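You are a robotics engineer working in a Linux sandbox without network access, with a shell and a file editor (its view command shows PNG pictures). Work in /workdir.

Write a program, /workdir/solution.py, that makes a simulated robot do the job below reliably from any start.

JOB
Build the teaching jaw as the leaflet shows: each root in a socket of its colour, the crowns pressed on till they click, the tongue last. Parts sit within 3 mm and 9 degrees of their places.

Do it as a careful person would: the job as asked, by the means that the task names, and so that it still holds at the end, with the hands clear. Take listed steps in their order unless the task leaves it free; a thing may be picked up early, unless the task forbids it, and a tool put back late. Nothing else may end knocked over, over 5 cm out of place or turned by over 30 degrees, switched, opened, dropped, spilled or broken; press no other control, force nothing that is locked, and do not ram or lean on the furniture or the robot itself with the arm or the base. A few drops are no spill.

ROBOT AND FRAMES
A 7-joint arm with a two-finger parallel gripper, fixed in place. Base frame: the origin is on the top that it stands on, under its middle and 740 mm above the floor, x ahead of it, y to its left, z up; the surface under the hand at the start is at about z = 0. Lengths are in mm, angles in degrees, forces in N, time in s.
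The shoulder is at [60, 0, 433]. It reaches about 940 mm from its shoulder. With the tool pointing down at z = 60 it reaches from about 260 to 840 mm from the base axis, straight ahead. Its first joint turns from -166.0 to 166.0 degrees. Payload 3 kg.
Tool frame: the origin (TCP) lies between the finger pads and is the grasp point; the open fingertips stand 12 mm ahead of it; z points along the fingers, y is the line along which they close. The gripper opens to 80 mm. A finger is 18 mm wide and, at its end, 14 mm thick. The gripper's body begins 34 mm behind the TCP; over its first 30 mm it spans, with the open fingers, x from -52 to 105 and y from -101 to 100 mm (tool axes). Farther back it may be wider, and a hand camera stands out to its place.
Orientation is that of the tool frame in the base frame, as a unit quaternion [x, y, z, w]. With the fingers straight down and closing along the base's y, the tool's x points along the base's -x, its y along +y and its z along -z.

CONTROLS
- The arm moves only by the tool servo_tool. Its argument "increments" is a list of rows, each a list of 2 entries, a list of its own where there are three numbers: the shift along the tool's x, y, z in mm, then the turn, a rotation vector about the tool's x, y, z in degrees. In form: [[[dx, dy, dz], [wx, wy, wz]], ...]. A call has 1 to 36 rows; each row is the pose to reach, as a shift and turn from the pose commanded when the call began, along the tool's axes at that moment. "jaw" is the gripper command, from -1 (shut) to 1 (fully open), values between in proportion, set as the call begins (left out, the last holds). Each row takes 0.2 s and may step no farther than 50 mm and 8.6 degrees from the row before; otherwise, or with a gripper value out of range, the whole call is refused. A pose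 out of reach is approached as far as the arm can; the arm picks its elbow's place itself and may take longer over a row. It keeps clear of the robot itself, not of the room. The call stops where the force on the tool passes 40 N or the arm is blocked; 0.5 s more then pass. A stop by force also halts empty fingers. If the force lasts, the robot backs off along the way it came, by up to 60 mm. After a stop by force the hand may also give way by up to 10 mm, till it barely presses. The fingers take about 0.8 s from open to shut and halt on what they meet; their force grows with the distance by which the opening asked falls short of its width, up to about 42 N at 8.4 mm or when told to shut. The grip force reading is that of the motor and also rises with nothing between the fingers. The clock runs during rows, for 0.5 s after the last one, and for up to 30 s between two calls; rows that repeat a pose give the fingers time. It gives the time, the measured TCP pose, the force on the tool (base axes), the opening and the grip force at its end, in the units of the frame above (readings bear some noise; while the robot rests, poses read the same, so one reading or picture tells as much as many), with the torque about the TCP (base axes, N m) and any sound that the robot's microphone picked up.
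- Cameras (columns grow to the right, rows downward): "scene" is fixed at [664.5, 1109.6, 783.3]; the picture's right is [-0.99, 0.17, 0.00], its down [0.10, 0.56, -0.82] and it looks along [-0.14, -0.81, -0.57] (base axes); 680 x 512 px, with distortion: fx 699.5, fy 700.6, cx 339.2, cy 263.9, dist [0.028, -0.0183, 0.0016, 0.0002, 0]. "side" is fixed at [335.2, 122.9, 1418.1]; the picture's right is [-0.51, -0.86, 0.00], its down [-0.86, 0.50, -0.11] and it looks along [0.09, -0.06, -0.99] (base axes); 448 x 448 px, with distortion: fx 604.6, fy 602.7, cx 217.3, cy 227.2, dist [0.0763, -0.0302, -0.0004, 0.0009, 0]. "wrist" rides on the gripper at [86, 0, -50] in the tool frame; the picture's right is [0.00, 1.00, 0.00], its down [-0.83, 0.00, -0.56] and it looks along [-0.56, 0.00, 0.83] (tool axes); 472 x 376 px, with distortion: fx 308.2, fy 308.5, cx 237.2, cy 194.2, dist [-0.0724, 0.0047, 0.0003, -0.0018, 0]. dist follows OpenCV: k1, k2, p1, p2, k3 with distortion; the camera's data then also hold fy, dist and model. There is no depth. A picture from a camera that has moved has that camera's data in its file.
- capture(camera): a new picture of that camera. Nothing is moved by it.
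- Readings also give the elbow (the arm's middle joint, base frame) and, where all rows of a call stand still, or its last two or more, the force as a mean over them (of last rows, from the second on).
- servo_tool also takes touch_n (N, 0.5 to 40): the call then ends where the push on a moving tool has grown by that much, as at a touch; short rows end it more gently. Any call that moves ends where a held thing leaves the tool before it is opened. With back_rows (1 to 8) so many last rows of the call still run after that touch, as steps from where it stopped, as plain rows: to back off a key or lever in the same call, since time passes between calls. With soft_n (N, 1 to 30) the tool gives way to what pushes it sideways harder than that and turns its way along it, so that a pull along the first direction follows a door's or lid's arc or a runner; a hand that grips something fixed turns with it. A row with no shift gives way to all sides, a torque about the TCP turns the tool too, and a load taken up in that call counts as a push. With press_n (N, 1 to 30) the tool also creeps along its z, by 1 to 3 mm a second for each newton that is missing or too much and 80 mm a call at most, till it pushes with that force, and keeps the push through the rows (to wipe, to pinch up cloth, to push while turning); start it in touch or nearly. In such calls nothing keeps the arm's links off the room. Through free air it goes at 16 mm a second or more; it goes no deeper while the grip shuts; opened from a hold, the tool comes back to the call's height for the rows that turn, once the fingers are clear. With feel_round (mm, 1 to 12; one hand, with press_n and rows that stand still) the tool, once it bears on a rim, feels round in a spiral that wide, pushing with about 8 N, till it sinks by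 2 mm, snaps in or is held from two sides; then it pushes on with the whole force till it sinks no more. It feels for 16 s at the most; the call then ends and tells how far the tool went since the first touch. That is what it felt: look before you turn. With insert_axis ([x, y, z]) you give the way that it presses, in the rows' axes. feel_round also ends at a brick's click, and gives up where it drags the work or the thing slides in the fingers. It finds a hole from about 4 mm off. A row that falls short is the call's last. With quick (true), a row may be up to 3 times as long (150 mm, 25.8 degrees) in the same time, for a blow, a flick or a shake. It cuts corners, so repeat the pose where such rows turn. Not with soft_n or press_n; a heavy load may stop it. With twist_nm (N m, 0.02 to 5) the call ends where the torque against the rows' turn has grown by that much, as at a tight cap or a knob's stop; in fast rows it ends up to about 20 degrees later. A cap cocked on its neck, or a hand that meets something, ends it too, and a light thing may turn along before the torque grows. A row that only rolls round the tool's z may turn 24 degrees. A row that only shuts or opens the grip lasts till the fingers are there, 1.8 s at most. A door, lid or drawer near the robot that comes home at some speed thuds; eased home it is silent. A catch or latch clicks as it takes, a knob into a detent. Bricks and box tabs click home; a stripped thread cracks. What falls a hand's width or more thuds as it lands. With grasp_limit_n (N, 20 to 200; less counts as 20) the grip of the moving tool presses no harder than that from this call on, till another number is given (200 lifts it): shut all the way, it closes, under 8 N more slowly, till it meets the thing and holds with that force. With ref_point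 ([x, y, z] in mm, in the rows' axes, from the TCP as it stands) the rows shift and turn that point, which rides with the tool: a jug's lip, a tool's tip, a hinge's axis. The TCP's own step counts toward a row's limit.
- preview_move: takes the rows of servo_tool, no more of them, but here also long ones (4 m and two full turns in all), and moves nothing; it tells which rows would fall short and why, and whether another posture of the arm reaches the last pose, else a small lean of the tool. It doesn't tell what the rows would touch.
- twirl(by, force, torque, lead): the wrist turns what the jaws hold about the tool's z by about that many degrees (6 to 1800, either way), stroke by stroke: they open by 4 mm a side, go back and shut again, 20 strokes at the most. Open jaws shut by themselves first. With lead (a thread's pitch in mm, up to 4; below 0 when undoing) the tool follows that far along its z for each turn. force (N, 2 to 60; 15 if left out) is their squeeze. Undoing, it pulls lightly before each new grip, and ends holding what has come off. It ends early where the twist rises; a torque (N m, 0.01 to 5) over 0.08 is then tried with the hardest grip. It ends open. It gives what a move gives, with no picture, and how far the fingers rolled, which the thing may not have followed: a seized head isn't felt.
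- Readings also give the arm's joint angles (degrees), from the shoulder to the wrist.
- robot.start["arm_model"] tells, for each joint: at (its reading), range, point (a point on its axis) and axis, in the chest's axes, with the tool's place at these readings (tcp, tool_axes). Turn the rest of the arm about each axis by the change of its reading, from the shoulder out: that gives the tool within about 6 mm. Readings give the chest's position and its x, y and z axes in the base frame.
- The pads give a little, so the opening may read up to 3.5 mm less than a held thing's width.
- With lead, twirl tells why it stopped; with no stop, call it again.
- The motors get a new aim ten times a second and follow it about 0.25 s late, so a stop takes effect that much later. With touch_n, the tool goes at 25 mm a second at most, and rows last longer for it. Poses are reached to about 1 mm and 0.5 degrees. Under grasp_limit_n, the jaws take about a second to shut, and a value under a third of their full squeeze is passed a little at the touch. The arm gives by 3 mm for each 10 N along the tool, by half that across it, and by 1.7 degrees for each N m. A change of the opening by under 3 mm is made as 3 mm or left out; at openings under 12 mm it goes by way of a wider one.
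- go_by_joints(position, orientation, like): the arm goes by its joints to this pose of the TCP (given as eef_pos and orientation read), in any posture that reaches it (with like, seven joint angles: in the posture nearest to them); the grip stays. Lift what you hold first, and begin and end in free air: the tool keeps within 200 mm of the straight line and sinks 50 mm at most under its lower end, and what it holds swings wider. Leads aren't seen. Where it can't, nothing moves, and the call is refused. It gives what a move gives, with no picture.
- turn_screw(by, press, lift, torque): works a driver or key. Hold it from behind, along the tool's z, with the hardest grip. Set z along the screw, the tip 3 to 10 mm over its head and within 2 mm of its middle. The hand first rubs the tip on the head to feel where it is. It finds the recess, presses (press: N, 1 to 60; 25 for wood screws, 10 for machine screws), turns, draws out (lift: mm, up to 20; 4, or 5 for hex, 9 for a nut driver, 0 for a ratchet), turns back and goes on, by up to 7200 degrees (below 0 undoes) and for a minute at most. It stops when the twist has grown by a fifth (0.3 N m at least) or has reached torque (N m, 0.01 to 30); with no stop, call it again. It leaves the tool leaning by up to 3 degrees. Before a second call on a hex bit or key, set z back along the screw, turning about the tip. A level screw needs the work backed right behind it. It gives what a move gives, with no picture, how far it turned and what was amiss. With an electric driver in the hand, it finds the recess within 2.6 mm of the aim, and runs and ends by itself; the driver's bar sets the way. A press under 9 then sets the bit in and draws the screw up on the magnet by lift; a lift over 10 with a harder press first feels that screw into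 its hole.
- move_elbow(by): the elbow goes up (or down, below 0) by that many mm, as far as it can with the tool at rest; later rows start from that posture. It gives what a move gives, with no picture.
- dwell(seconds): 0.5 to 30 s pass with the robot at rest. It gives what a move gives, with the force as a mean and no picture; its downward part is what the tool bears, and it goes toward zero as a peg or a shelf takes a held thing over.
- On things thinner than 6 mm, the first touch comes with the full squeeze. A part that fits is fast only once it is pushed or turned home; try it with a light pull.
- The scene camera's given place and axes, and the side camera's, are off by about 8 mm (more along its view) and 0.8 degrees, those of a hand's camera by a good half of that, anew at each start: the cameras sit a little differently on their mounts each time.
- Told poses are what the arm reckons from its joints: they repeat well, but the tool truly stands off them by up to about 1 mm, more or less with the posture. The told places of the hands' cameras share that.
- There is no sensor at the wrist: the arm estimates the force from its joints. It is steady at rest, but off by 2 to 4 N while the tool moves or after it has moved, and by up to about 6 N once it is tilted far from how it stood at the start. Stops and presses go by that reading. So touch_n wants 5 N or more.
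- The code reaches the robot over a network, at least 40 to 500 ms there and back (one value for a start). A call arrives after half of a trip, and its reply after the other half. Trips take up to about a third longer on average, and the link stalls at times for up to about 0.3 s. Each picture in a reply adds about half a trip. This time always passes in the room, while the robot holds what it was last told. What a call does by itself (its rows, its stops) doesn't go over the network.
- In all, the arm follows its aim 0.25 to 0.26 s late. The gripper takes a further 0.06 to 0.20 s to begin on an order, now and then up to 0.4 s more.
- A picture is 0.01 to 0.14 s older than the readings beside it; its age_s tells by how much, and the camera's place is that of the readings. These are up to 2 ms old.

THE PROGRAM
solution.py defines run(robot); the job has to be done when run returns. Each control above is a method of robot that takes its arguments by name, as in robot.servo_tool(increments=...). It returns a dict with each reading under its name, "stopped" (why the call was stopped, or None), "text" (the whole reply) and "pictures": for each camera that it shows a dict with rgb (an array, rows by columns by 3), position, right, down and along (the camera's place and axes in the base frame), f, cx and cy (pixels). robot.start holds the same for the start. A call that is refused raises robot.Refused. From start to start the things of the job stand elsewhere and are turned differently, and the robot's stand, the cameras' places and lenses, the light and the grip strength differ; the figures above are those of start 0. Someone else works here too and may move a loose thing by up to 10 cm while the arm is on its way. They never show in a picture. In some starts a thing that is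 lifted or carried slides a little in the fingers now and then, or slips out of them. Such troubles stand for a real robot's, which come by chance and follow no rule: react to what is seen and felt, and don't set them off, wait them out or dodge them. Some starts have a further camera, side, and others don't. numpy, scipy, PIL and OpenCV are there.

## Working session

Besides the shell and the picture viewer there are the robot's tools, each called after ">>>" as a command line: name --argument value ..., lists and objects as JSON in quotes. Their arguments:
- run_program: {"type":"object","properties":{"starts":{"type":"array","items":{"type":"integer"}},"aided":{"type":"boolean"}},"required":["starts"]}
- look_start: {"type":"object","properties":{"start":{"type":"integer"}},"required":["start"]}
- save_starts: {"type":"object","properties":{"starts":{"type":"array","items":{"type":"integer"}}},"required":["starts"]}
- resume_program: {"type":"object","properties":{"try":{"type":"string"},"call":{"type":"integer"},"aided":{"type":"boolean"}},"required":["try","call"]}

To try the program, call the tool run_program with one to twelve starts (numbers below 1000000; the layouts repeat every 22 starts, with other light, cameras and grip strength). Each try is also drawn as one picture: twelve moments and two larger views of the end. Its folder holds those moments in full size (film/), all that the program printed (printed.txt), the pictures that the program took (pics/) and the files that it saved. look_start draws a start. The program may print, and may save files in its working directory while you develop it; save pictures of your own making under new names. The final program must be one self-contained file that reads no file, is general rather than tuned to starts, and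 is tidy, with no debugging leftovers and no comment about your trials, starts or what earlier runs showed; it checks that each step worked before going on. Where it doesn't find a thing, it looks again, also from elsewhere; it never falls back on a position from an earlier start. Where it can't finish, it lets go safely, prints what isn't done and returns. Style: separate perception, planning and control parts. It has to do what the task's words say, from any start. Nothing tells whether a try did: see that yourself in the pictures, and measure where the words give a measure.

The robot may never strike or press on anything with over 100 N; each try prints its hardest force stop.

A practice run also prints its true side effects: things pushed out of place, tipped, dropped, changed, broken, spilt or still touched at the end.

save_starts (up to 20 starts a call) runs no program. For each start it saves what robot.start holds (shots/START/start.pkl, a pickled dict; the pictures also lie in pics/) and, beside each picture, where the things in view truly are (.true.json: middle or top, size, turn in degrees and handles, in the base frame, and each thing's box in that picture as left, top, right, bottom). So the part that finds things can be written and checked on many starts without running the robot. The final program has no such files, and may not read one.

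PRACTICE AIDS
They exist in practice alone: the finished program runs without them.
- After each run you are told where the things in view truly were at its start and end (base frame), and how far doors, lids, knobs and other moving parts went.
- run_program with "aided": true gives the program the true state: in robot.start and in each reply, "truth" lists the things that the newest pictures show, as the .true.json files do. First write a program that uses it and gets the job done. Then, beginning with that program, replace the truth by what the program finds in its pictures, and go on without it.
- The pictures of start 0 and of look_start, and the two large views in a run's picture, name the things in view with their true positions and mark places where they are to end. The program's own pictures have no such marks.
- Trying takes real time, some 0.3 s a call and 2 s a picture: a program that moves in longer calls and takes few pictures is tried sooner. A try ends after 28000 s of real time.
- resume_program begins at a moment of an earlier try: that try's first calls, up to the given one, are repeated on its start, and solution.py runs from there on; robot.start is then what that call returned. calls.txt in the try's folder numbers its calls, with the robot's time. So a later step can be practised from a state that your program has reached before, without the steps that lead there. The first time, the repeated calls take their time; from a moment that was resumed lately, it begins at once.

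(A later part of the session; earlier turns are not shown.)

View /workdir/v/s0.png

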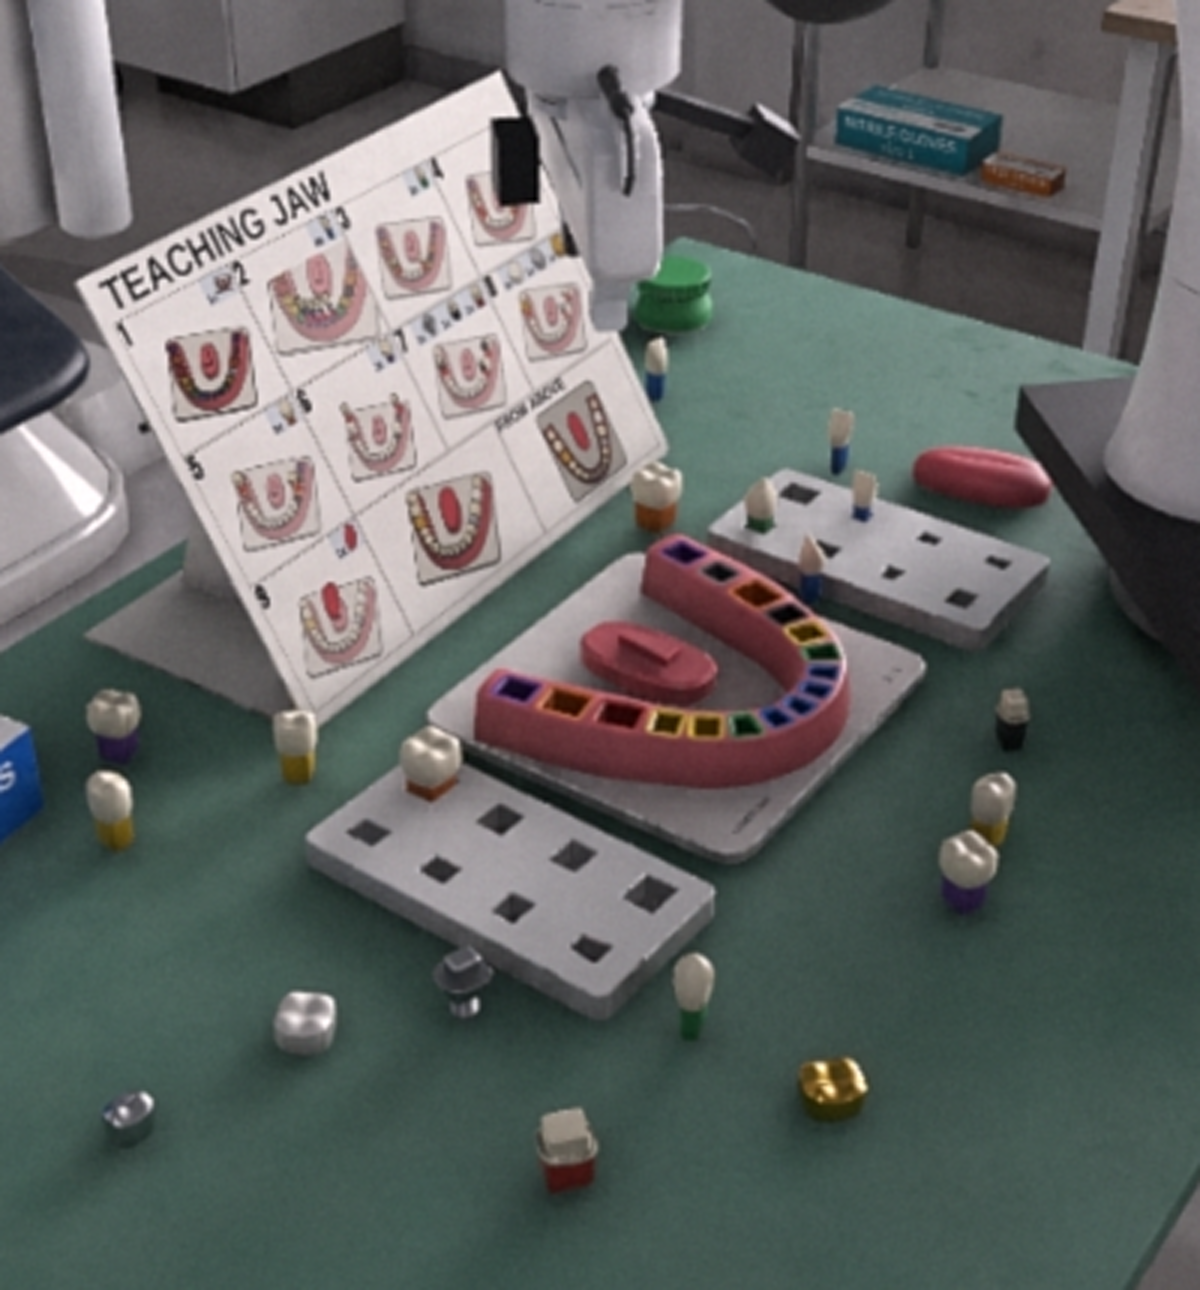

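View /workdir/v/w0.png

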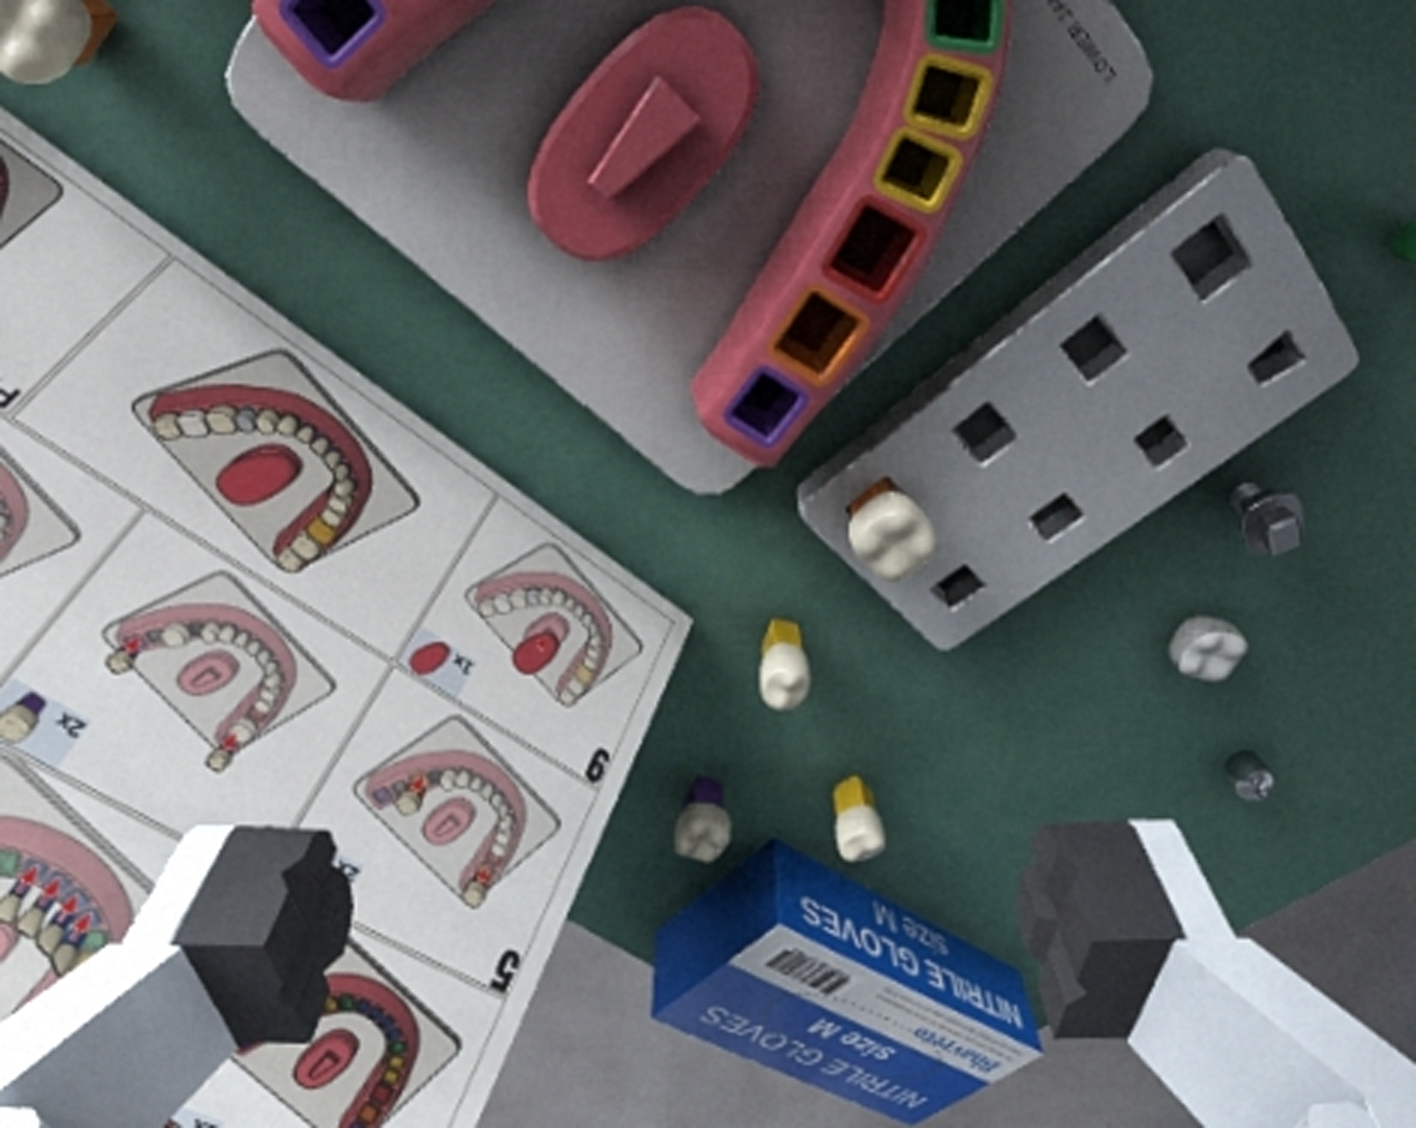

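View /workdir/v/sc0.png

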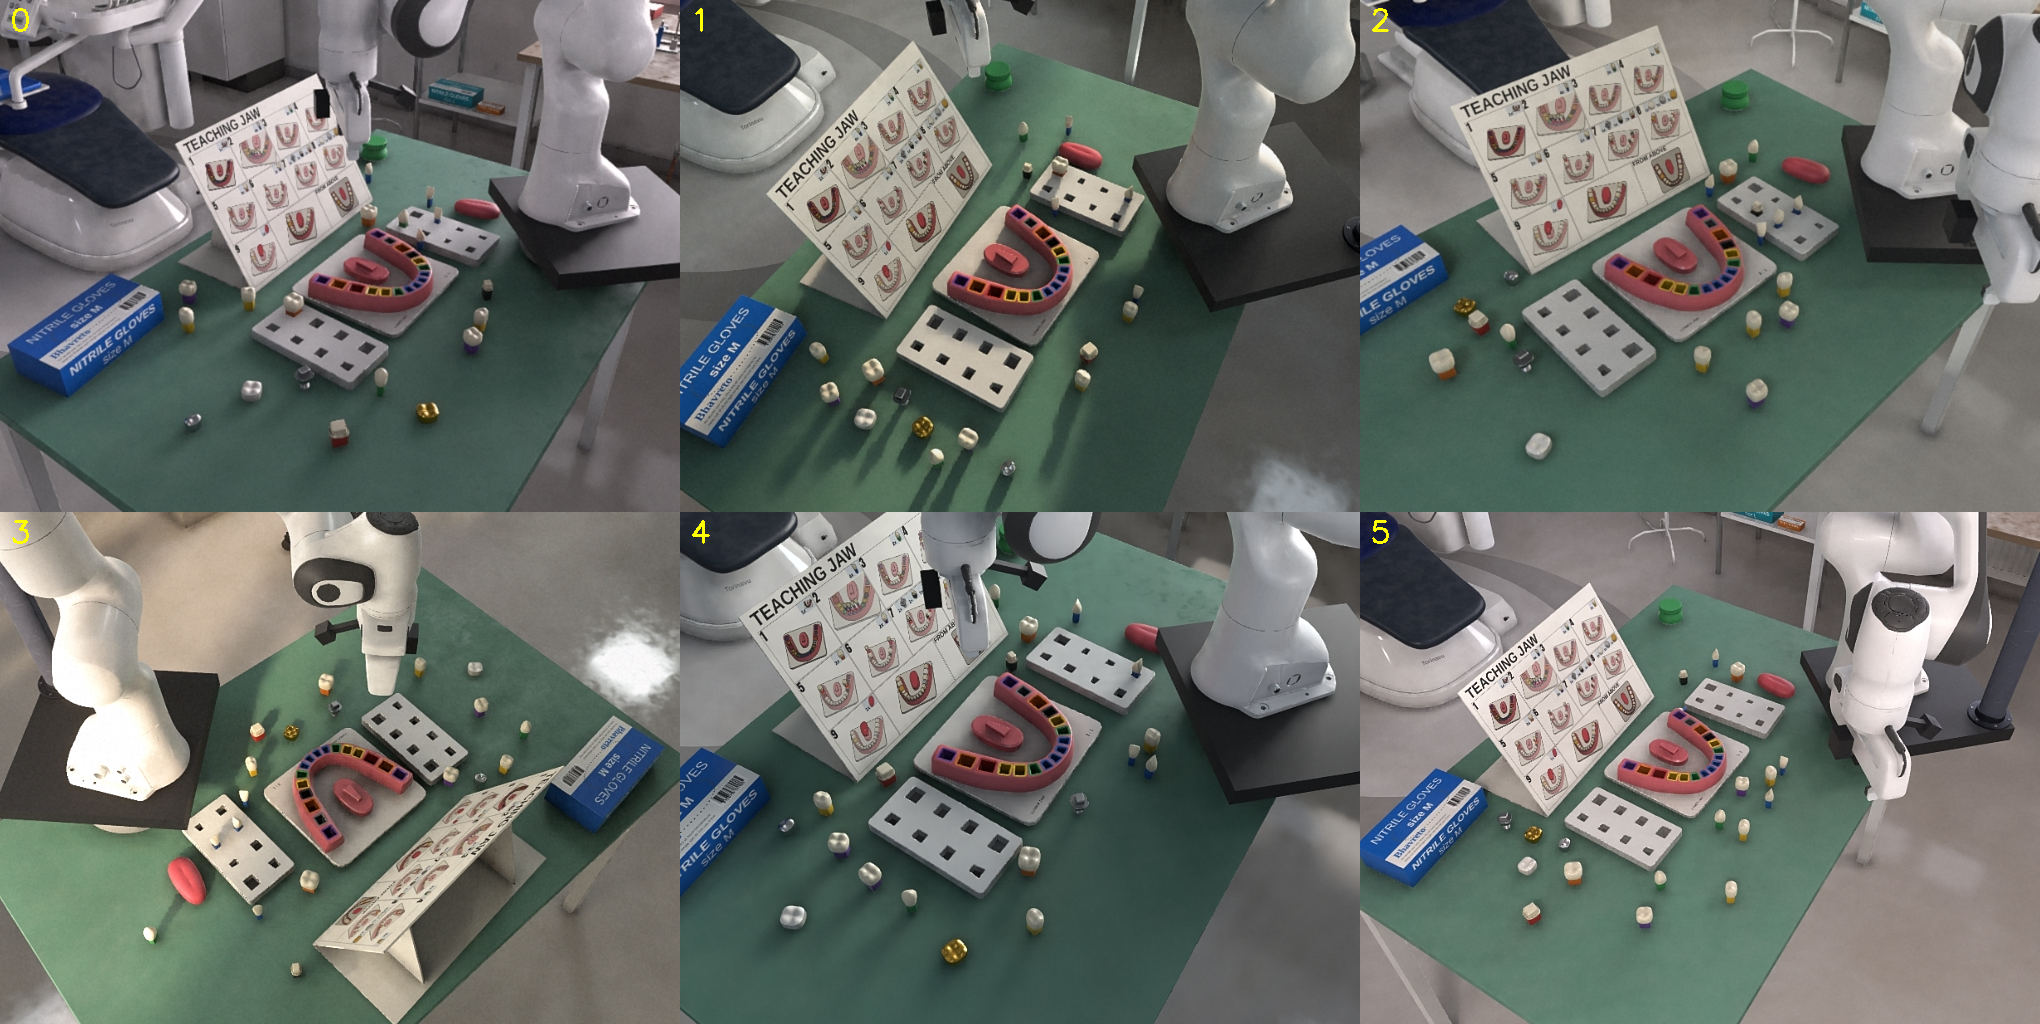

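View /workdir/v/sc1.png

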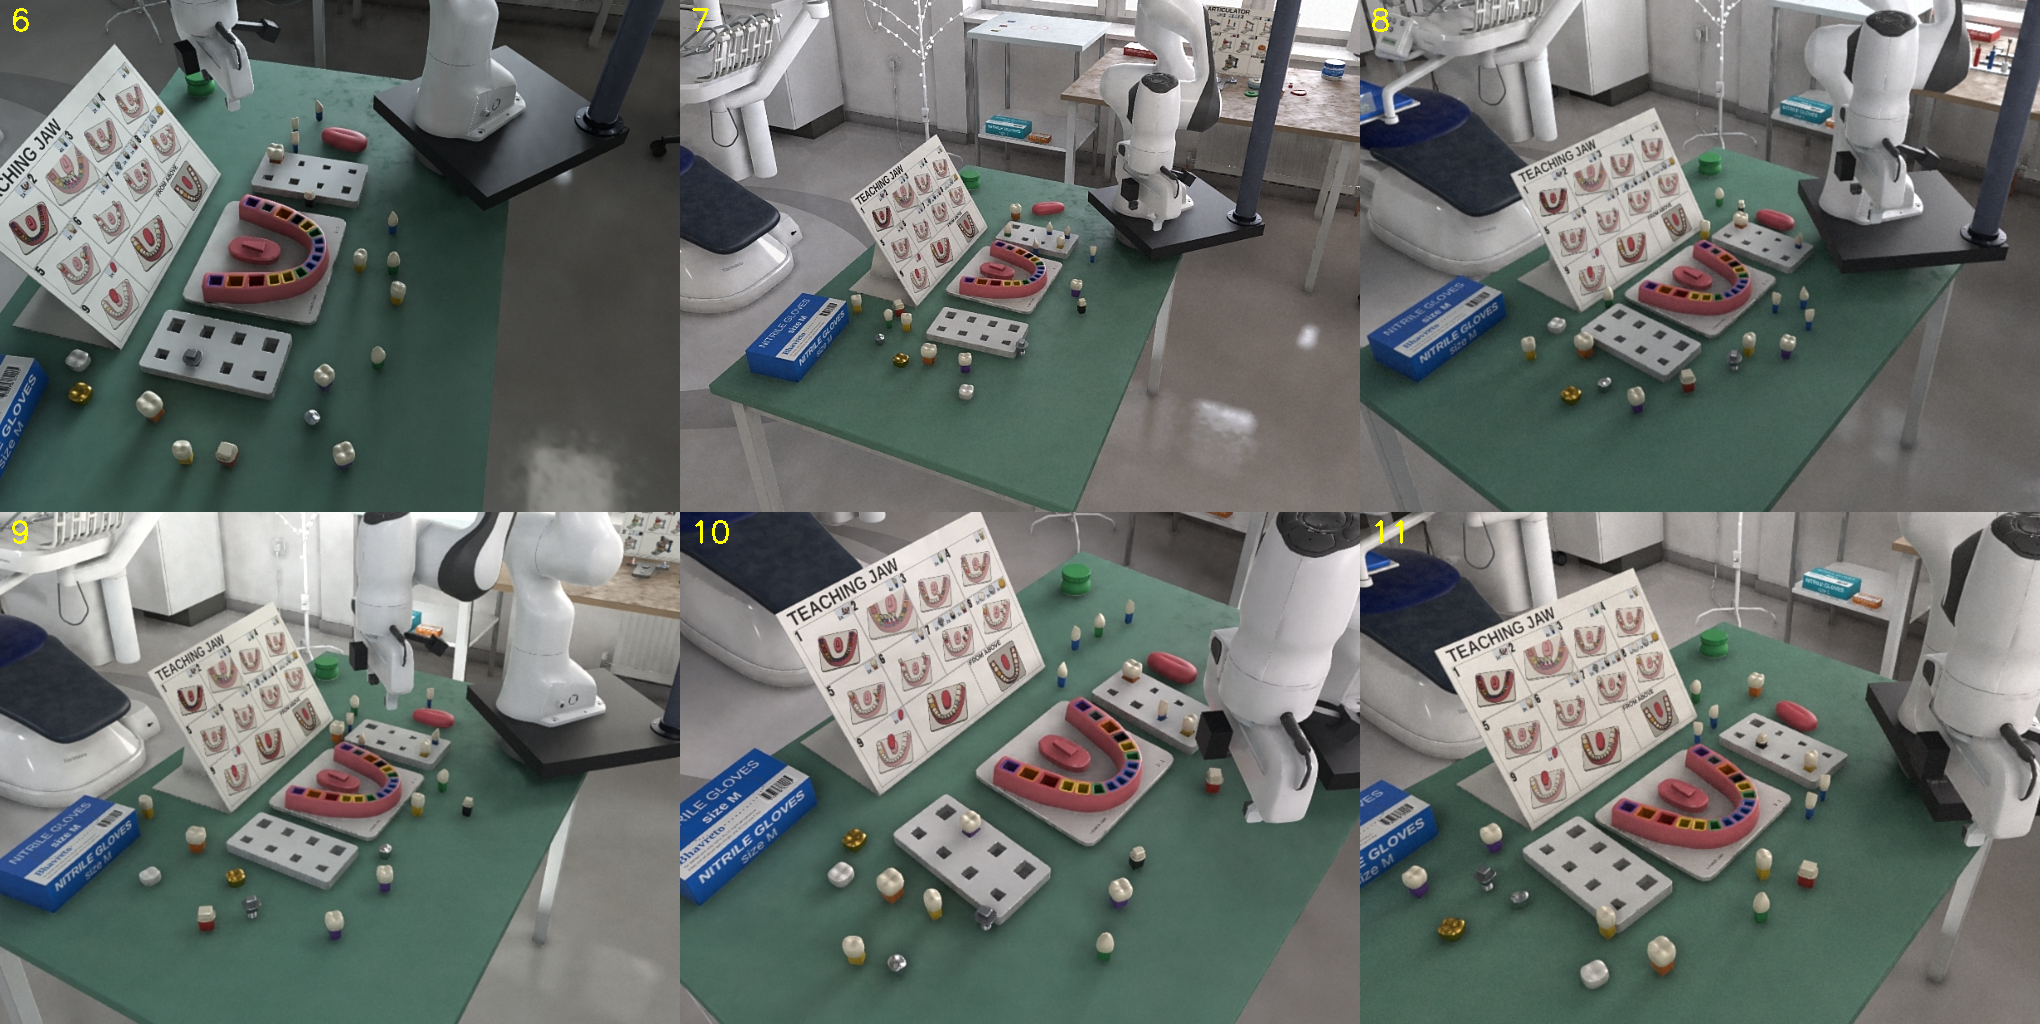

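View /workdir/v/sc2.png

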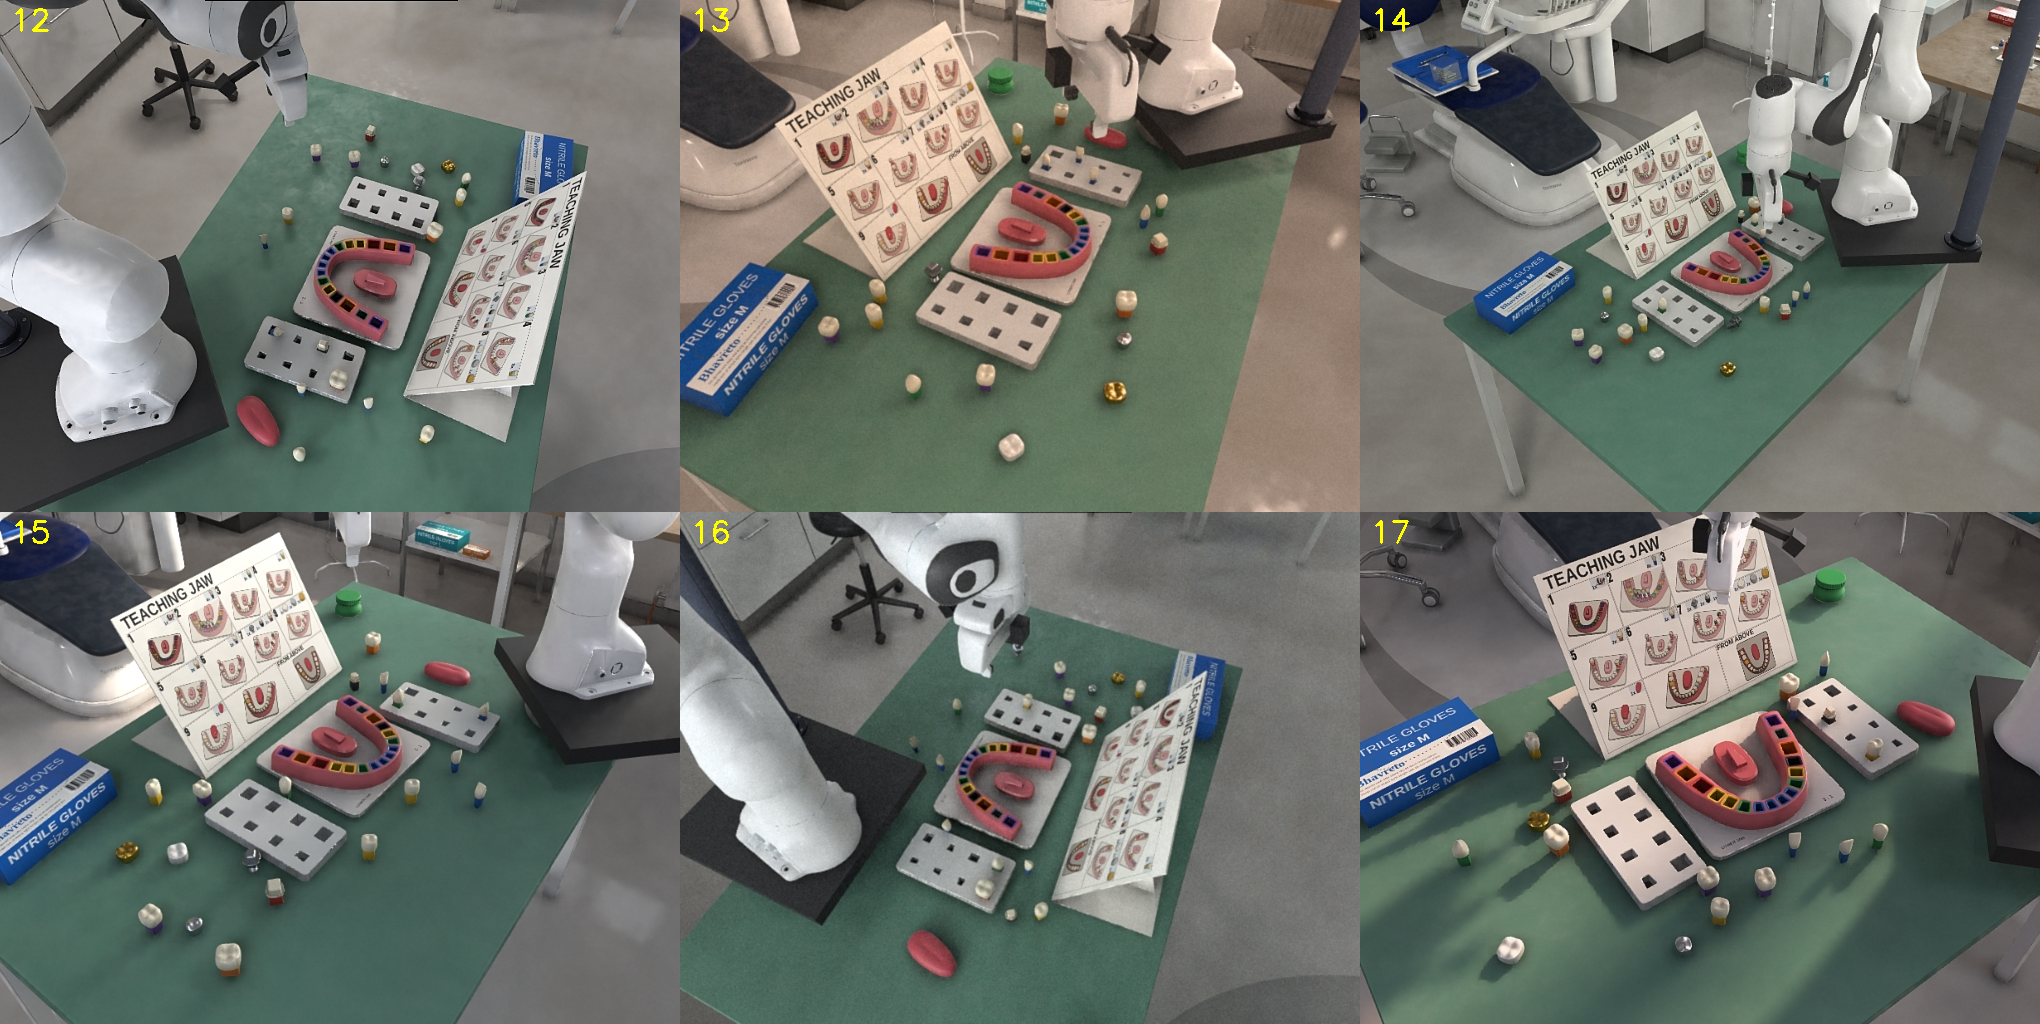

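```bash
cd /workdir; python3 -c "
import json,numpy as np
for s in range(22):
    T={}
    for c in ['scene','wrist','side']:
        for t in json.load(open(f'shots/{s}/pics/000_{c}.true.json'))['things']:
            T[(t['name'],tuple(t['centre']))]=t
    j=[t for t in T.values() if t['name']=='teaching jaw'][0]
    P=np.array([t['centre'] for t in T.values() if t['name']!='teaching jaw'])
    r=np.hypot(P[:,0],P[:,1])
    D=np.hypot(P[:,None,0]-P[None,:,0],P[:,None,1]-P[None,:,1])+np.eye(len(P))*999
    print(s,len(T),j['centre'],j['yaw'],j['size'],'r',r.min().round(),r.max().round(),'mind',D.min().round(),set(t['tilt'] for t in T.values()),set(t['foot_top_z'][0] for t in T.values()))
    names=set(k[0] for k in T)
print(names)
"
```

```text
0 16 [424.0, 60.0, 22.0] -134.0 [240.0, 232.0, 43.0] r 270.0 783.0 mind 54.0 {0} {0.0, 4.0}
1 16 [423.0, 5.0, 22.0] -139.0 [240.0, 232.0, 43.0] r 189.0 794.0 mind 40.0 {0} {0.0, 4.0}
2 16 [445.0, 178.0, 22.0] -135.0 [240.0, 232.0, 43.0] r 244.0 889.0 mind 44.0 {0} {0.0, 4.0}
3 16 [423.0, 7.0, 22.0] -132.0 [240.0, 232.0, 43.0] r 233.0 800.0 mind 54.0 {0} {0.0, 4.0}
4 16 [428.0, -2.0, 22.0] -132.0 [240.0, 232.0, 43.0] r 209.0 731.0 mind 36.0 {0} {0.0, 4.0}
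5 16 [483.0, 66.0, 22.0] -136.0 [240.0, 232.0, 43.0] r 310.0 899.0 mind 41.0 {0, 63} {0.0, -6.0}
6 16 [494.0, 66.0, 22.0] -135.0 [240.0, 232.0, 43.0] r 299.0 824.0 mind 50.0 {0} {0.0, 4.0}
7 16 [480.0, 72.0, 22.0] -135.0 [240.0, 232.0, 43.0] r 245.0 861.0 mind 45.0 {0} {0.0, 4.0}
8 16 [418.0, 140.0, 22.0] -134.0 [240.0, 232.0, 43.0] r 187.0 816.0 mind 47.0 {0} {0.0, 4.0}
9 16 [480.0, 72.0, 22.0] -135.0 [240.0, 232.0, 43.0] r 258.0 870.0 mind 48.0 {0} {0.0, 4.0}
10 16 [479.0, 70.0, 22.0] -136.0 [240.0, 232.0, 43.0] r 285.0 890.0 mind 52.0 {0} {0.0, 4.0}
11 16 [483.0, 82.0, 22.0] -133.0 [240.0, 232.0, 43.0] r 277.0 911.0 mind 55.0 {0} {0.0, 4.0}
12 16 [485.0, 60.0, 22.0] -135.0 [240.0, 232.0, 43.0] r 277.0 847.0 mind 53.0 {0, 32} {0.0, 4.0}
13 16 [460.0, 253.0, 22.0] -132.0 [240.0, 232.0, 43.0] r 287.0 905.0 mind 51.0 {0} {0.0, 4.0}
14 16 [409.0, 142.0, 22.0] -135.0 [240.0, 232.0, 43.0] r 260.0 860.0 mind 41.0 {0, 74} {0.0, -7.0, 4.0}
15 16 [486.0, 60.0, 22.0] -136.0 [240.0, 232.0, 43.0] r 211.0 891.0 mind 59.0 {0} {0.0, 4.0}
16 16 [289.0, 290.0, 22.0] -90.0 [240.0, 232.0, 43.0] r 271.0 828.0 mind 54.0 {0} {0.0, 4.0}
17 16 [490.0, 76.0, 22.0] -139.0 [240.0, 232.0, 43.0] r 293.0 907.0 mind 52.0 {0} {0.0, 4.0}
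18 16 [452.0, 184.0, 22.0] -131.0 [240.0, 232.0, 43.0] r 213.0 798.0 mind 43.0 {0} {0.0, 4.0}
19 16 [474.0, 122.0, 22.0] -135.0 [240.0, 232.0, 43.0] r 236.0 872.0 mind 64.0 {0} {0.0, 4.0}
20 16 [418.0, 153.0, 22.0] -133.0 [240.0, 232.0, 43.0] r 268.0 892.0 mind 51.0 {0, 84} {0.0, -6.0, 4.0, 5.0}
21 16 [497.0, 149.0, 22.0] -137.0 [240.0, 232.0, 43.0] r 215.0 878.0 mind 57.0 {0} {0.0, 4.0}
{'model premolar', 'model implant', 'model canine', 'model molar', 'teaching jaw', 'model premolar stump', 'model incisor', 'model molar stump', 'model wisdom tooth'}
```

```bash
cd /workdir; cat > tl.py <<'E'
import json,pickle,numpy as np
def truth(s):
    T={}
    for c in ['scene','wrist','side']:
        try: L=json.load(open(f'shots/{s}/pics/000_{c}.true.json'))['things']
        except FileNotFoundError: continue
        for t in L:
            T.setdefault((t['name'],tuple(t['centre'])),t)
    return list(T.values())
def start(s): return pickle.load(open(f'shots/{s}/start.pkl','rb'))
E
python3 -c "
from tl import *
import cv2
ims=[]
for s in range(22):
    for t in truth(s):
        if t['tilt'] or t['foot_top_z'][0] not in (0,4):
            print(s,t)
            d=start(s)
            row=[]
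            for c in ['scene','side']:
                b=[x for x in json.load(open(f'shots/{s}/pics/000_{c}.true.json'))['things'] if x['centre']==t['centre']][0].get('box')
                if b is None: row.append(np.zeros((400,400,3),np.uint8)); continue
                cx,cy=(b[0]+b[2])//2,(b[1]+b[3])//2
                im=cv2.getRectSubPix(d['pictures'][c]['rgb'],(80,80),(cx,cy))
                row.append(cv2.resize(im,(400,400),interpolation=cv2.INTER_CUBIC)[:,:,::-1])
            ims.append(np.vstack(row))
cv2.imwrite('v/a.png',np.hstack(ims))
import matplotlib
"
python3 -c "
from tl import *
for s in range(22):
    L=[(round(np.hypot(*t['centre'][:2])),t['name'][6:],t['centre'][:2]) for t in truth(s)]
    L.sort()
    print(s,L[:2],L[-3:])
"; pip list 2>/dev/null | head -50; which gcc g++ cc
```

```text
5 {'name': 'model incisor', 'centre': [445.0, -84.0, 16.0], 'size': [17.0, 17.0, 50.0], 'yaw': 111.0, 'tilt': 63, 'foot_top_z': [-6.0, 38.0], 'box': [313, 195, 327, 199]}
12 {'name': 'model incisor', 'centre': [276.0, 19.0, 27.0], 'size': [17.0, 17.0, 50.0], 'yaw': 146.0, 'tilt': 32, 'foot_top_z': [0.0, 54.0], 'box': [270, 327, 285, 336]}
14 {'name': 'model implant', 'centre': [423.0, 340.0, 11.0], 'size': [28.0, 26.0, 39.0], 'yaw': -62.0, 'tilt': 74, 'foot_top_z': [-7.0, 29.0], 'box': [366, 316, 381, 329]}
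20 {'name': 'model canine', 'centre': [518.0, 293.0, 32.0], 'size': [20.0, 21.0, 53.0], 'yaw': -117.0, 'tilt': 0, 'foot_top_z': [5.0, 59.0], 'box': [309, 308, 324, 336]}
20 {'name': 'model canine', 'centre': [321.0, 45.0, 8.0], 'size': [20.0, 21.0, 53.0], 'yaw': -41.0, 'tilt': 84, 'foot_top_z': [-6.0, 22.0], 'box': [398, 219, 414, 236]}
0 [(270, 'premolar stump', [234.0, 135.0]), (280, 'incisor', [257.0, -112.0])] [(670, 'premolar', [663.0, 98.0]), (700, 'molar stump', [555.0, 426.0]), (783, 'premolar', [770.0, 141.0])]
1 [(189, 'incisor', [164.0, -94.0]), (267, 'incisor', [234.0, 128.0])] [(707, 'canine', [632.0, 316.0]), (721, 'molar', [705.0, 149.0]), (794, 'premolar', [789.0, 88.0])]
2 [(244, 'incisor', [241.0, 36.0]), (289, 'incisor', [279.0, 75.0])] [(788, 'canine', [706.0, 351.0]), (826, 'molar stump', [762.0, 320.0]), (889, 'molar', [791.0, 405.0])]
3 [(233, 'incisor', [193.0, -130.0]), (234, 'incisor', [232.0, -30.0])] [(729, 'wisdom tooth', [692.0, 229.0]), (742, 'premolar', [737.0, 87.0]), (800, 'canine', [781.0, 175.0])]
4 [(209, 'premolar', [203.0, 49.0]), (211, 'incisor', [181.0, -108.0])] [(667, 'canine', [615.0, 258.0]), (723, 'wisdom tooth', [707.0, 152.0]), (731, 'premolar', [727.0, 74.0])]
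5 [(310, 'incisor', [273.0, 146.0]), (335, 'molar', [283.0, -180.0])] [(800, 'molar', [731.0, 324.0]), (865, 'implant', [849.0, 164.0]), (899, 'molar stump', [811.0, 389.0])]
6 [(299, 'incisor', [272.0, 125.0]), (318, 'incisor', [215.0, -234.0])] [(792, 'molar stump', [706.0, 358.0]), (806, 'molar', [769.0, 241.0]), (824, 'premolar', [756.0, 328.0])]
7 [(245, 'incisor', [233.0, 75.0]), (258, 'incisor', [255.0, -38.0])] [(812, 'molar', [750.0, 311.0]), (816, 'canine', [801.0, 154.0]), (861, 'premolar', [858.0, 68.0])]
8 [(187, 'incisor', [184.0, 33.0]), (304, 'molar', [294.0, -78.0])] [(642, 'molar stump', [481.0, 425.0]), (728, 'molar', [658.0, 311.0]), (816, 'premolar', [757.0, 305.0])]
9 [(258, 'incisor', [255.0, -38.0]), (293, 'premolar', [293.0, 0.0])] [(805, 'molar', [786.0, 173.0]), (869, 'premolar', [868.0, 47.0]), (870, 'molar stump', [789.0, 367.0])]
10 [(285, 'premolar', [284.0, 22.0]), (308, 'molar stump', [276.0, 136.0])] [(777, 'premolar', [709.0, 319.0]), (816, 'molar', [765.0, 284.0]), (890, 'premolar', [807.0, 376.0])]
11 [(277, 'premolar', [277.0, 7.0]), (278, 'incisor', [269.0, 71.0])] [(699, 'premolar', [620.0, 323.0]), (822, 'implant', [791.0, 222.0]), (911, 'wisdom tooth', [883.0, 225.0])]
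12 [(277, 'incisor', [276.0, 19.0]), (301, 'incisor', [282.0, -106.0])] [(802, 'premolar', [784.0, 170.0]), (820, 'molar stump', [686.0, 449.0]), (847, 'canine', [821.0, 208.0])]
13 [(287, 'molar', [267.0, -105.0]), (300, 'incisor', [293.0, 65.0])] [(840, 'premolar', [763.0, 352.0]), (883, 'canine', [729.0, 498.0]), (905, 'wisdom tooth', [832.0, 357.0])]
14 [(260, 'incisor', [257.0, -41.0]), (319, 'incisor', [318.0, 26.0])] [(764, 'premolar', [725.0, 242.0]), (775, 'molar', [677.0, 377.0]), (860, 'wisdom tooth', [741.0, 437.0])]
15 [(211, 'incisor', [211.0, 14.0]), (329, 'incisor', [301.0, 132.0])] [(827, 'premolar', [817.0, 128.0]), (840, 'molar', [702.0, 462.0]), (891, 'wisdom tooth', [805.0, 382.0])]
16 [(271, 'incisor', [233.0, 139.0]), (299, 'incisor', [62.0, 292.0])] [(700, 'implant', [140.0, 686.0]), (710, 'wisdom tooth', [272.0, 656.0]), (828, 'premolar', [478.0, 676.0])]
17 [(293, 'premolar', [293.0, 0.0]), (327, 'canine', [282.0, 166.0])] [(785, 'implant', [776.0, 116.0]), (834, 'premolar', [830.0, 83.0]), (907, 'canine', [855.0, 304.0])]
18 [(213, 'incisor', [199.0, 75.0]), (321, 'molar', [320.0, -23.0])] [(769, 'wisdom tooth', [681.0, 358.0]), (792, 'premolar', [752.0, 247.0]), (798, 'molar', [673.0, 429.0])]
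19 [(236, 'premolar stump', [186.0, -146.0]), (316, 'premolar', [235.0, 212.0])] [(778, 'premolar', [666.0, 402.0]), (851, 'molar stump', [810.0, 262.0]), (872, 'molar', [861.0, 140.0])]
20 [(268, 'premolar', [172.0, 206.0]), (284, 'incisor', [269.0, 90.0])] [(746, 'premolar', [671.0, 325.0]), (779, 'molar', [744.0, 230.0]), (892, 'wisdom tooth', [804.0, 386.0])]
21 [(215, 'premolar', [197.0, 87.0]), (225, 'incisor', [223.0, -33.0])] [(788, 'premolar', [705.0, 352.0]), (862, 'premolar', [800.0, 320.0]), (878, 'molar', [762.0, 436.0])]Traceback (most recent call last):
  File "<string>", line 19, in <module>
    import matplotlib
ModuleNotFoundError: No module named 'matplotlib'
which: no gcc in (/usr/local/sbin:/usr/local/bin:/usr/sbin:/usr/bin:/sbin:/bin)
which: no g++ in (/usr/local/sbin:/usr/local/bin:/usr/sbin:/usr/bin:/sbin:/bin)
which: no cc in (/usr/local/sbin:/usr/local/bin:/usr/sbin:/usr/bin:/sbin:/bin)
```

View /workdir/v/a.png

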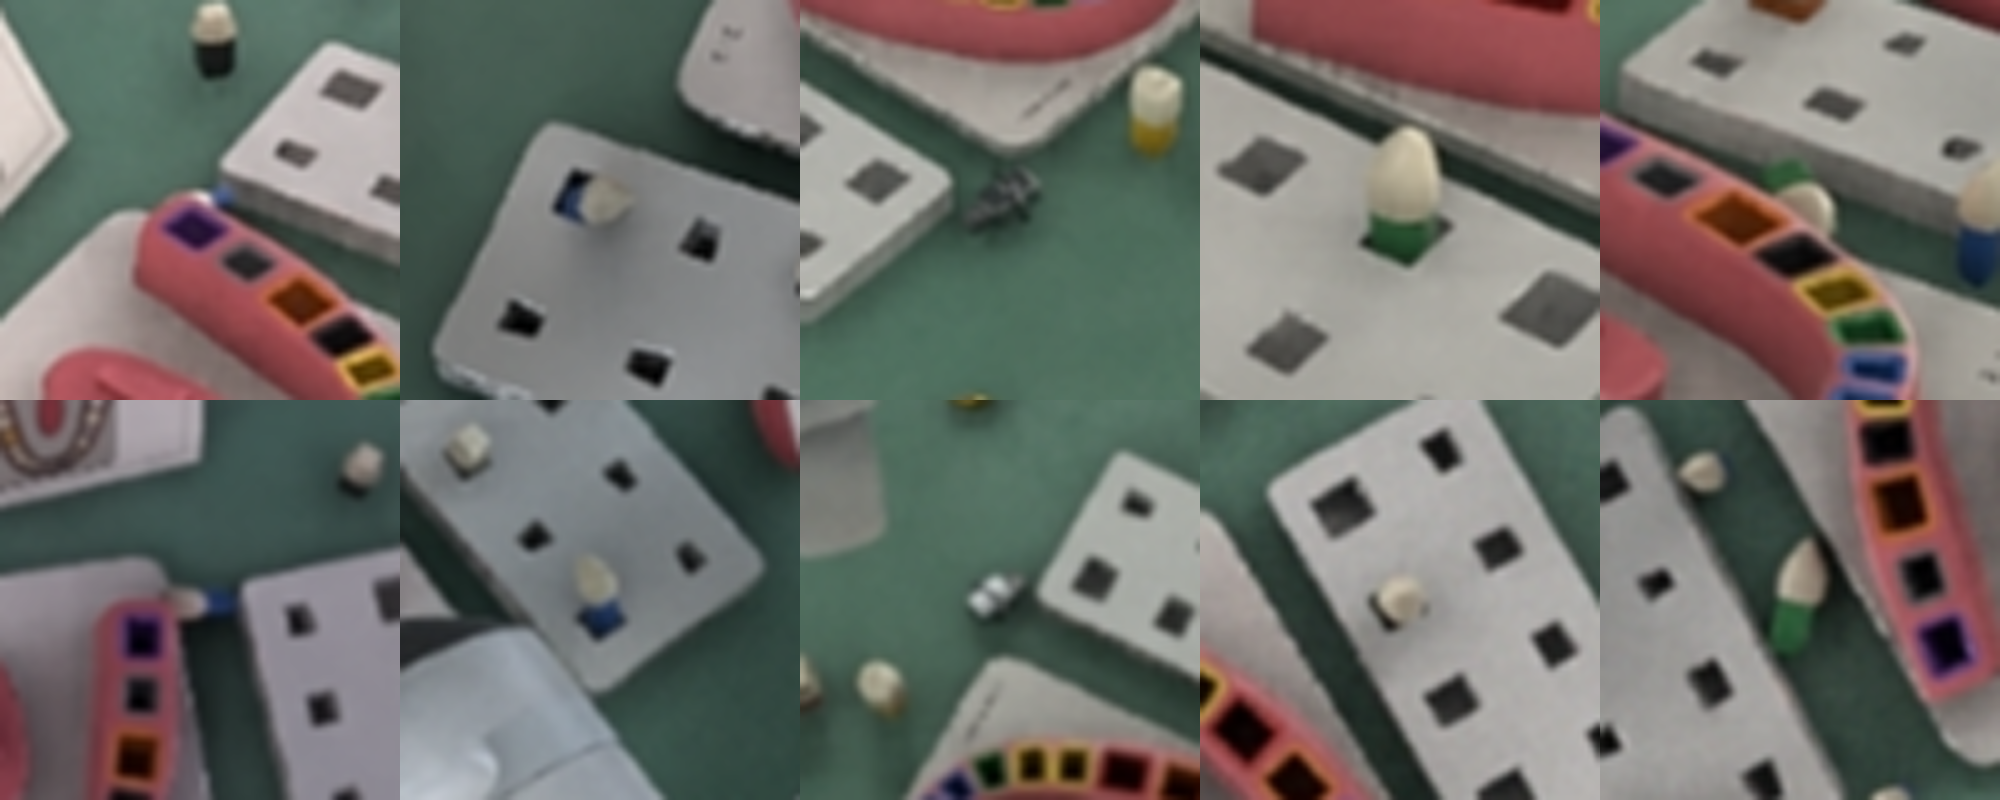

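```bash
cd /workdir; cat >> tl.py <<'E'
import cv2
from scipy.spatial.transform import Rotation as Rot
class Cam:
    def __init__(s,p):
        s.p=np.array(p['position'],float); R=np.array([p['right'],p['down'],p['along']],float)
        u,_,vt=np.linalg.svd(R); s.R=u@vt
        s.K=np.array([[p['f'],0,p['cx']],[0,p.get('fy',p['f']),p['cy']],[0,0,1.]]); s.d=np.array(p.get('dist',[0]*5),float)
        s.rgb=p.get('rgb')
    def proj(s,P):
        P=np.asarray(P,float); q=(P-s.p)@s.R.T
        x=q[...,0]/q[...,2]; y=q[...,1]/q[...,2]; r=x*x+y*y; k1,k2,p1,p2,k3=s.d
        g=1+r*(k1+r*(k2+r*k3))
        return np.stack([s.K[0,0]*(x*g+2*p1*x*y+p2*(r+2*x*x))+s.K[0,2], s.K[1,1]*(y*g+p1*(r+2*y*y)+2*p2*x*y)+s.K[1,2]],-1)
    def ray(s,uv):
        uv=np.asarray(uv,float); n=cv2.undistortPointsIter(uv.reshape(-1,1,2),s.K,s.d,None,None,(3,20,1e-9)).reshape(uv.shape)
        d=np.concatenate([n,np.ones(n.shape[:-1]+(1,))],-1)@s.R
        return d/np.linalg.norm(d,axis=-1,keepdims=True)
    def hit(s,uv,z=0):
        d=s.ray(uv); return s.p+d*((z-s.p[2])/d[...,2:3])
def tri(cams,uvs):
    A=np.zeros((3,3));b=np.zeros(3)
    for c,uv in zip(cams,uvs):
        d=c.ray(uv);M=np.eye(3)-np.outer(d,d);A+=M;b+=M@c.p
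    return np.linalg.solve(A,b)
E
python3 -c "
from tl import *
d=start(0); a=Cam(d['pictures']['scene']); b=Cam(d['pictures']['side']); w=Cam(d['pictures']['wrist'])
print('TL',tri([a,b],[(175.5,143),(177,62)]))
print('TR',tri([a,b],[(317,73),(387,106)]))
print('BL',a.hit((253,291)),w.hit((231,207)))
print('BR',a.hit((372,198)),b.hit((346,200)))
print('tongue',a.hit((477,209),12))
print('gold',a.hit((428,412),10),'white',a.hit((251,391),10),'steel',a.hit((193,422),10))
print('stand',tri([a,b],[(490,180),(244,400)]))
print('gloves',tri([a,b],[(115,274),(129,65)]))
"

```

```text
TL [759.67334827 -38.44843603 265.36461991]
TR [ 471.47389608 -343.15030398  265.09813707]
BL [ 6.44345163e+02  5.88082465e+01 -1.13686838e-13] [656.02293565  53.34918268   0.        ]
BR [ 353.41550602 -245.38047       0.        ] [ 371.92596675 -251.40755568    0.        ]
tongue [ 143.44483245 -138.0336449    12.        ]
gold [410.04644321 414.48205064  10.        ] white [665.65858031 326.34239486  10.        ] steel [753.20562704 374.39358842  10.        ]
stand [193.38202338 162.32793165 249.87559724]
gloves [891.42176356  30.98888645  51.65715455]
```

```bash
cd /workdir; cat > xlib.py <<'E'
import numpy as np, cv2, pickle, os, time
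from scipy.spatial.transform import Rotation as Rot
CAM_P=np.array([86.,0,-50]); 
def down(yaw):
    """tool down, camera looks toward heading yaw"""
    return Rot.from_euler('z',yaw,degrees=True).as_matrix()@np.diag([-1.,1,-1])
def tilt(yaw,lean):
    return down(yaw)@Rot.from_euler('y',-lean,degrees=True).as_matrix()
class A:
    def __init__(s,robot):
        s.r=robot; s.take(robot.start); s.shots=[]
    def take(s,o):
        s.o=o; s.p=np.array(o['eef_pos'],float); s.R=Rot.from_quat(o['orientation']).as_matrix(); return o
    def rows(s,p,R,step=45,astep=8):
        d=s.R.T@(np.array(p,float)-s.p); w=Rot.from_matrix(s.R.T@R).as_rotvec(degrees=True)
        n=int(max(1,np.ceil(np.linalg.norm(d)/step),np.ceil(np.linalg.norm(w)/astep)))
        return [[(d*i/n).tolist(),(w*i/n).tolist()] for i in range(1,n+1)]
    def move(s,p,R=None,step=45,hold=1,**k):
        R=s.R if R is None else R
        rows=s.rows(p,R,step); rows=rows+[rows[-1]]*hold
        o=s.take(s.r.servo_tool(increments=rows[:36],**k))
        print('move',np.round(p,1),'->',o['eef_pos'],'aerr',round(np.degrees(Rot.from_matrix(s.R.T@R).magnitude()),2),o['stopped'],'F',o['ft_force'],'gap',o['finger_gap'],'J',o['joint angles'],'t',o['clock'],list(o.get('pictures',{})))
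        return o
    def shot(s,name,cam='wrist'):
        o=s.r.capture(camera=cam); p=o['pictures'][cam]
        s.shots.append(dict(name=name,pic=p,pos=s.p.copy(),R=s.R.copy(),truth=o.get('truth'),gap=s.o['finger_gap'])); return p
    def look(s,target,yaw,pitch,dist,name,**k):
        """camera looks at target with heading yaw, pitch degrees off the vertical"""
        R=tilt(yaw,pitch-34.18); al=R@np.array([-0.5618,0,0.8273])
        p=np.array(target)-al*dist-R@CAM_P
        s.move(p,R,**k); return s.shot(name)
    def save(s):
        pickle.dump(s.shots,open('shots.pkl','wb'))
E
cat xlib.py > solution.py; cat >> solution.py <<'E'
def run(robot):
    a=A(robot); print(os.getcwd(),os.listdir('.'))
    BL,BR,TL,TR=map(np.array,[(650,55,0),(365,-248,0),(760,-38,265),(471,-343,265.)])
    def L(u,v): return (BL*(1-u)+BR*u)*(1-v)+(TL*(1-u)+TR*u)*v
    a.move([450,60,350],down(-45))
    print(a.o['text']); print(a.o.keys())
    for v in (0.72,0.48,0.26):
        for u in (0.14,0.38,0.62,0.86):
            a.look(L(u,v+0.06),-43,56,185 if v>0.3 else 200,f'leaf{u}_{v}')
    a.move([430,60,250],down(-45))
    a.look([424,60,30],-45,0,330,'jawtop')
    a.look([424,60,30],-45,10,260,'jawtop')
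    a.save()
E
```

```text
(no output)
```

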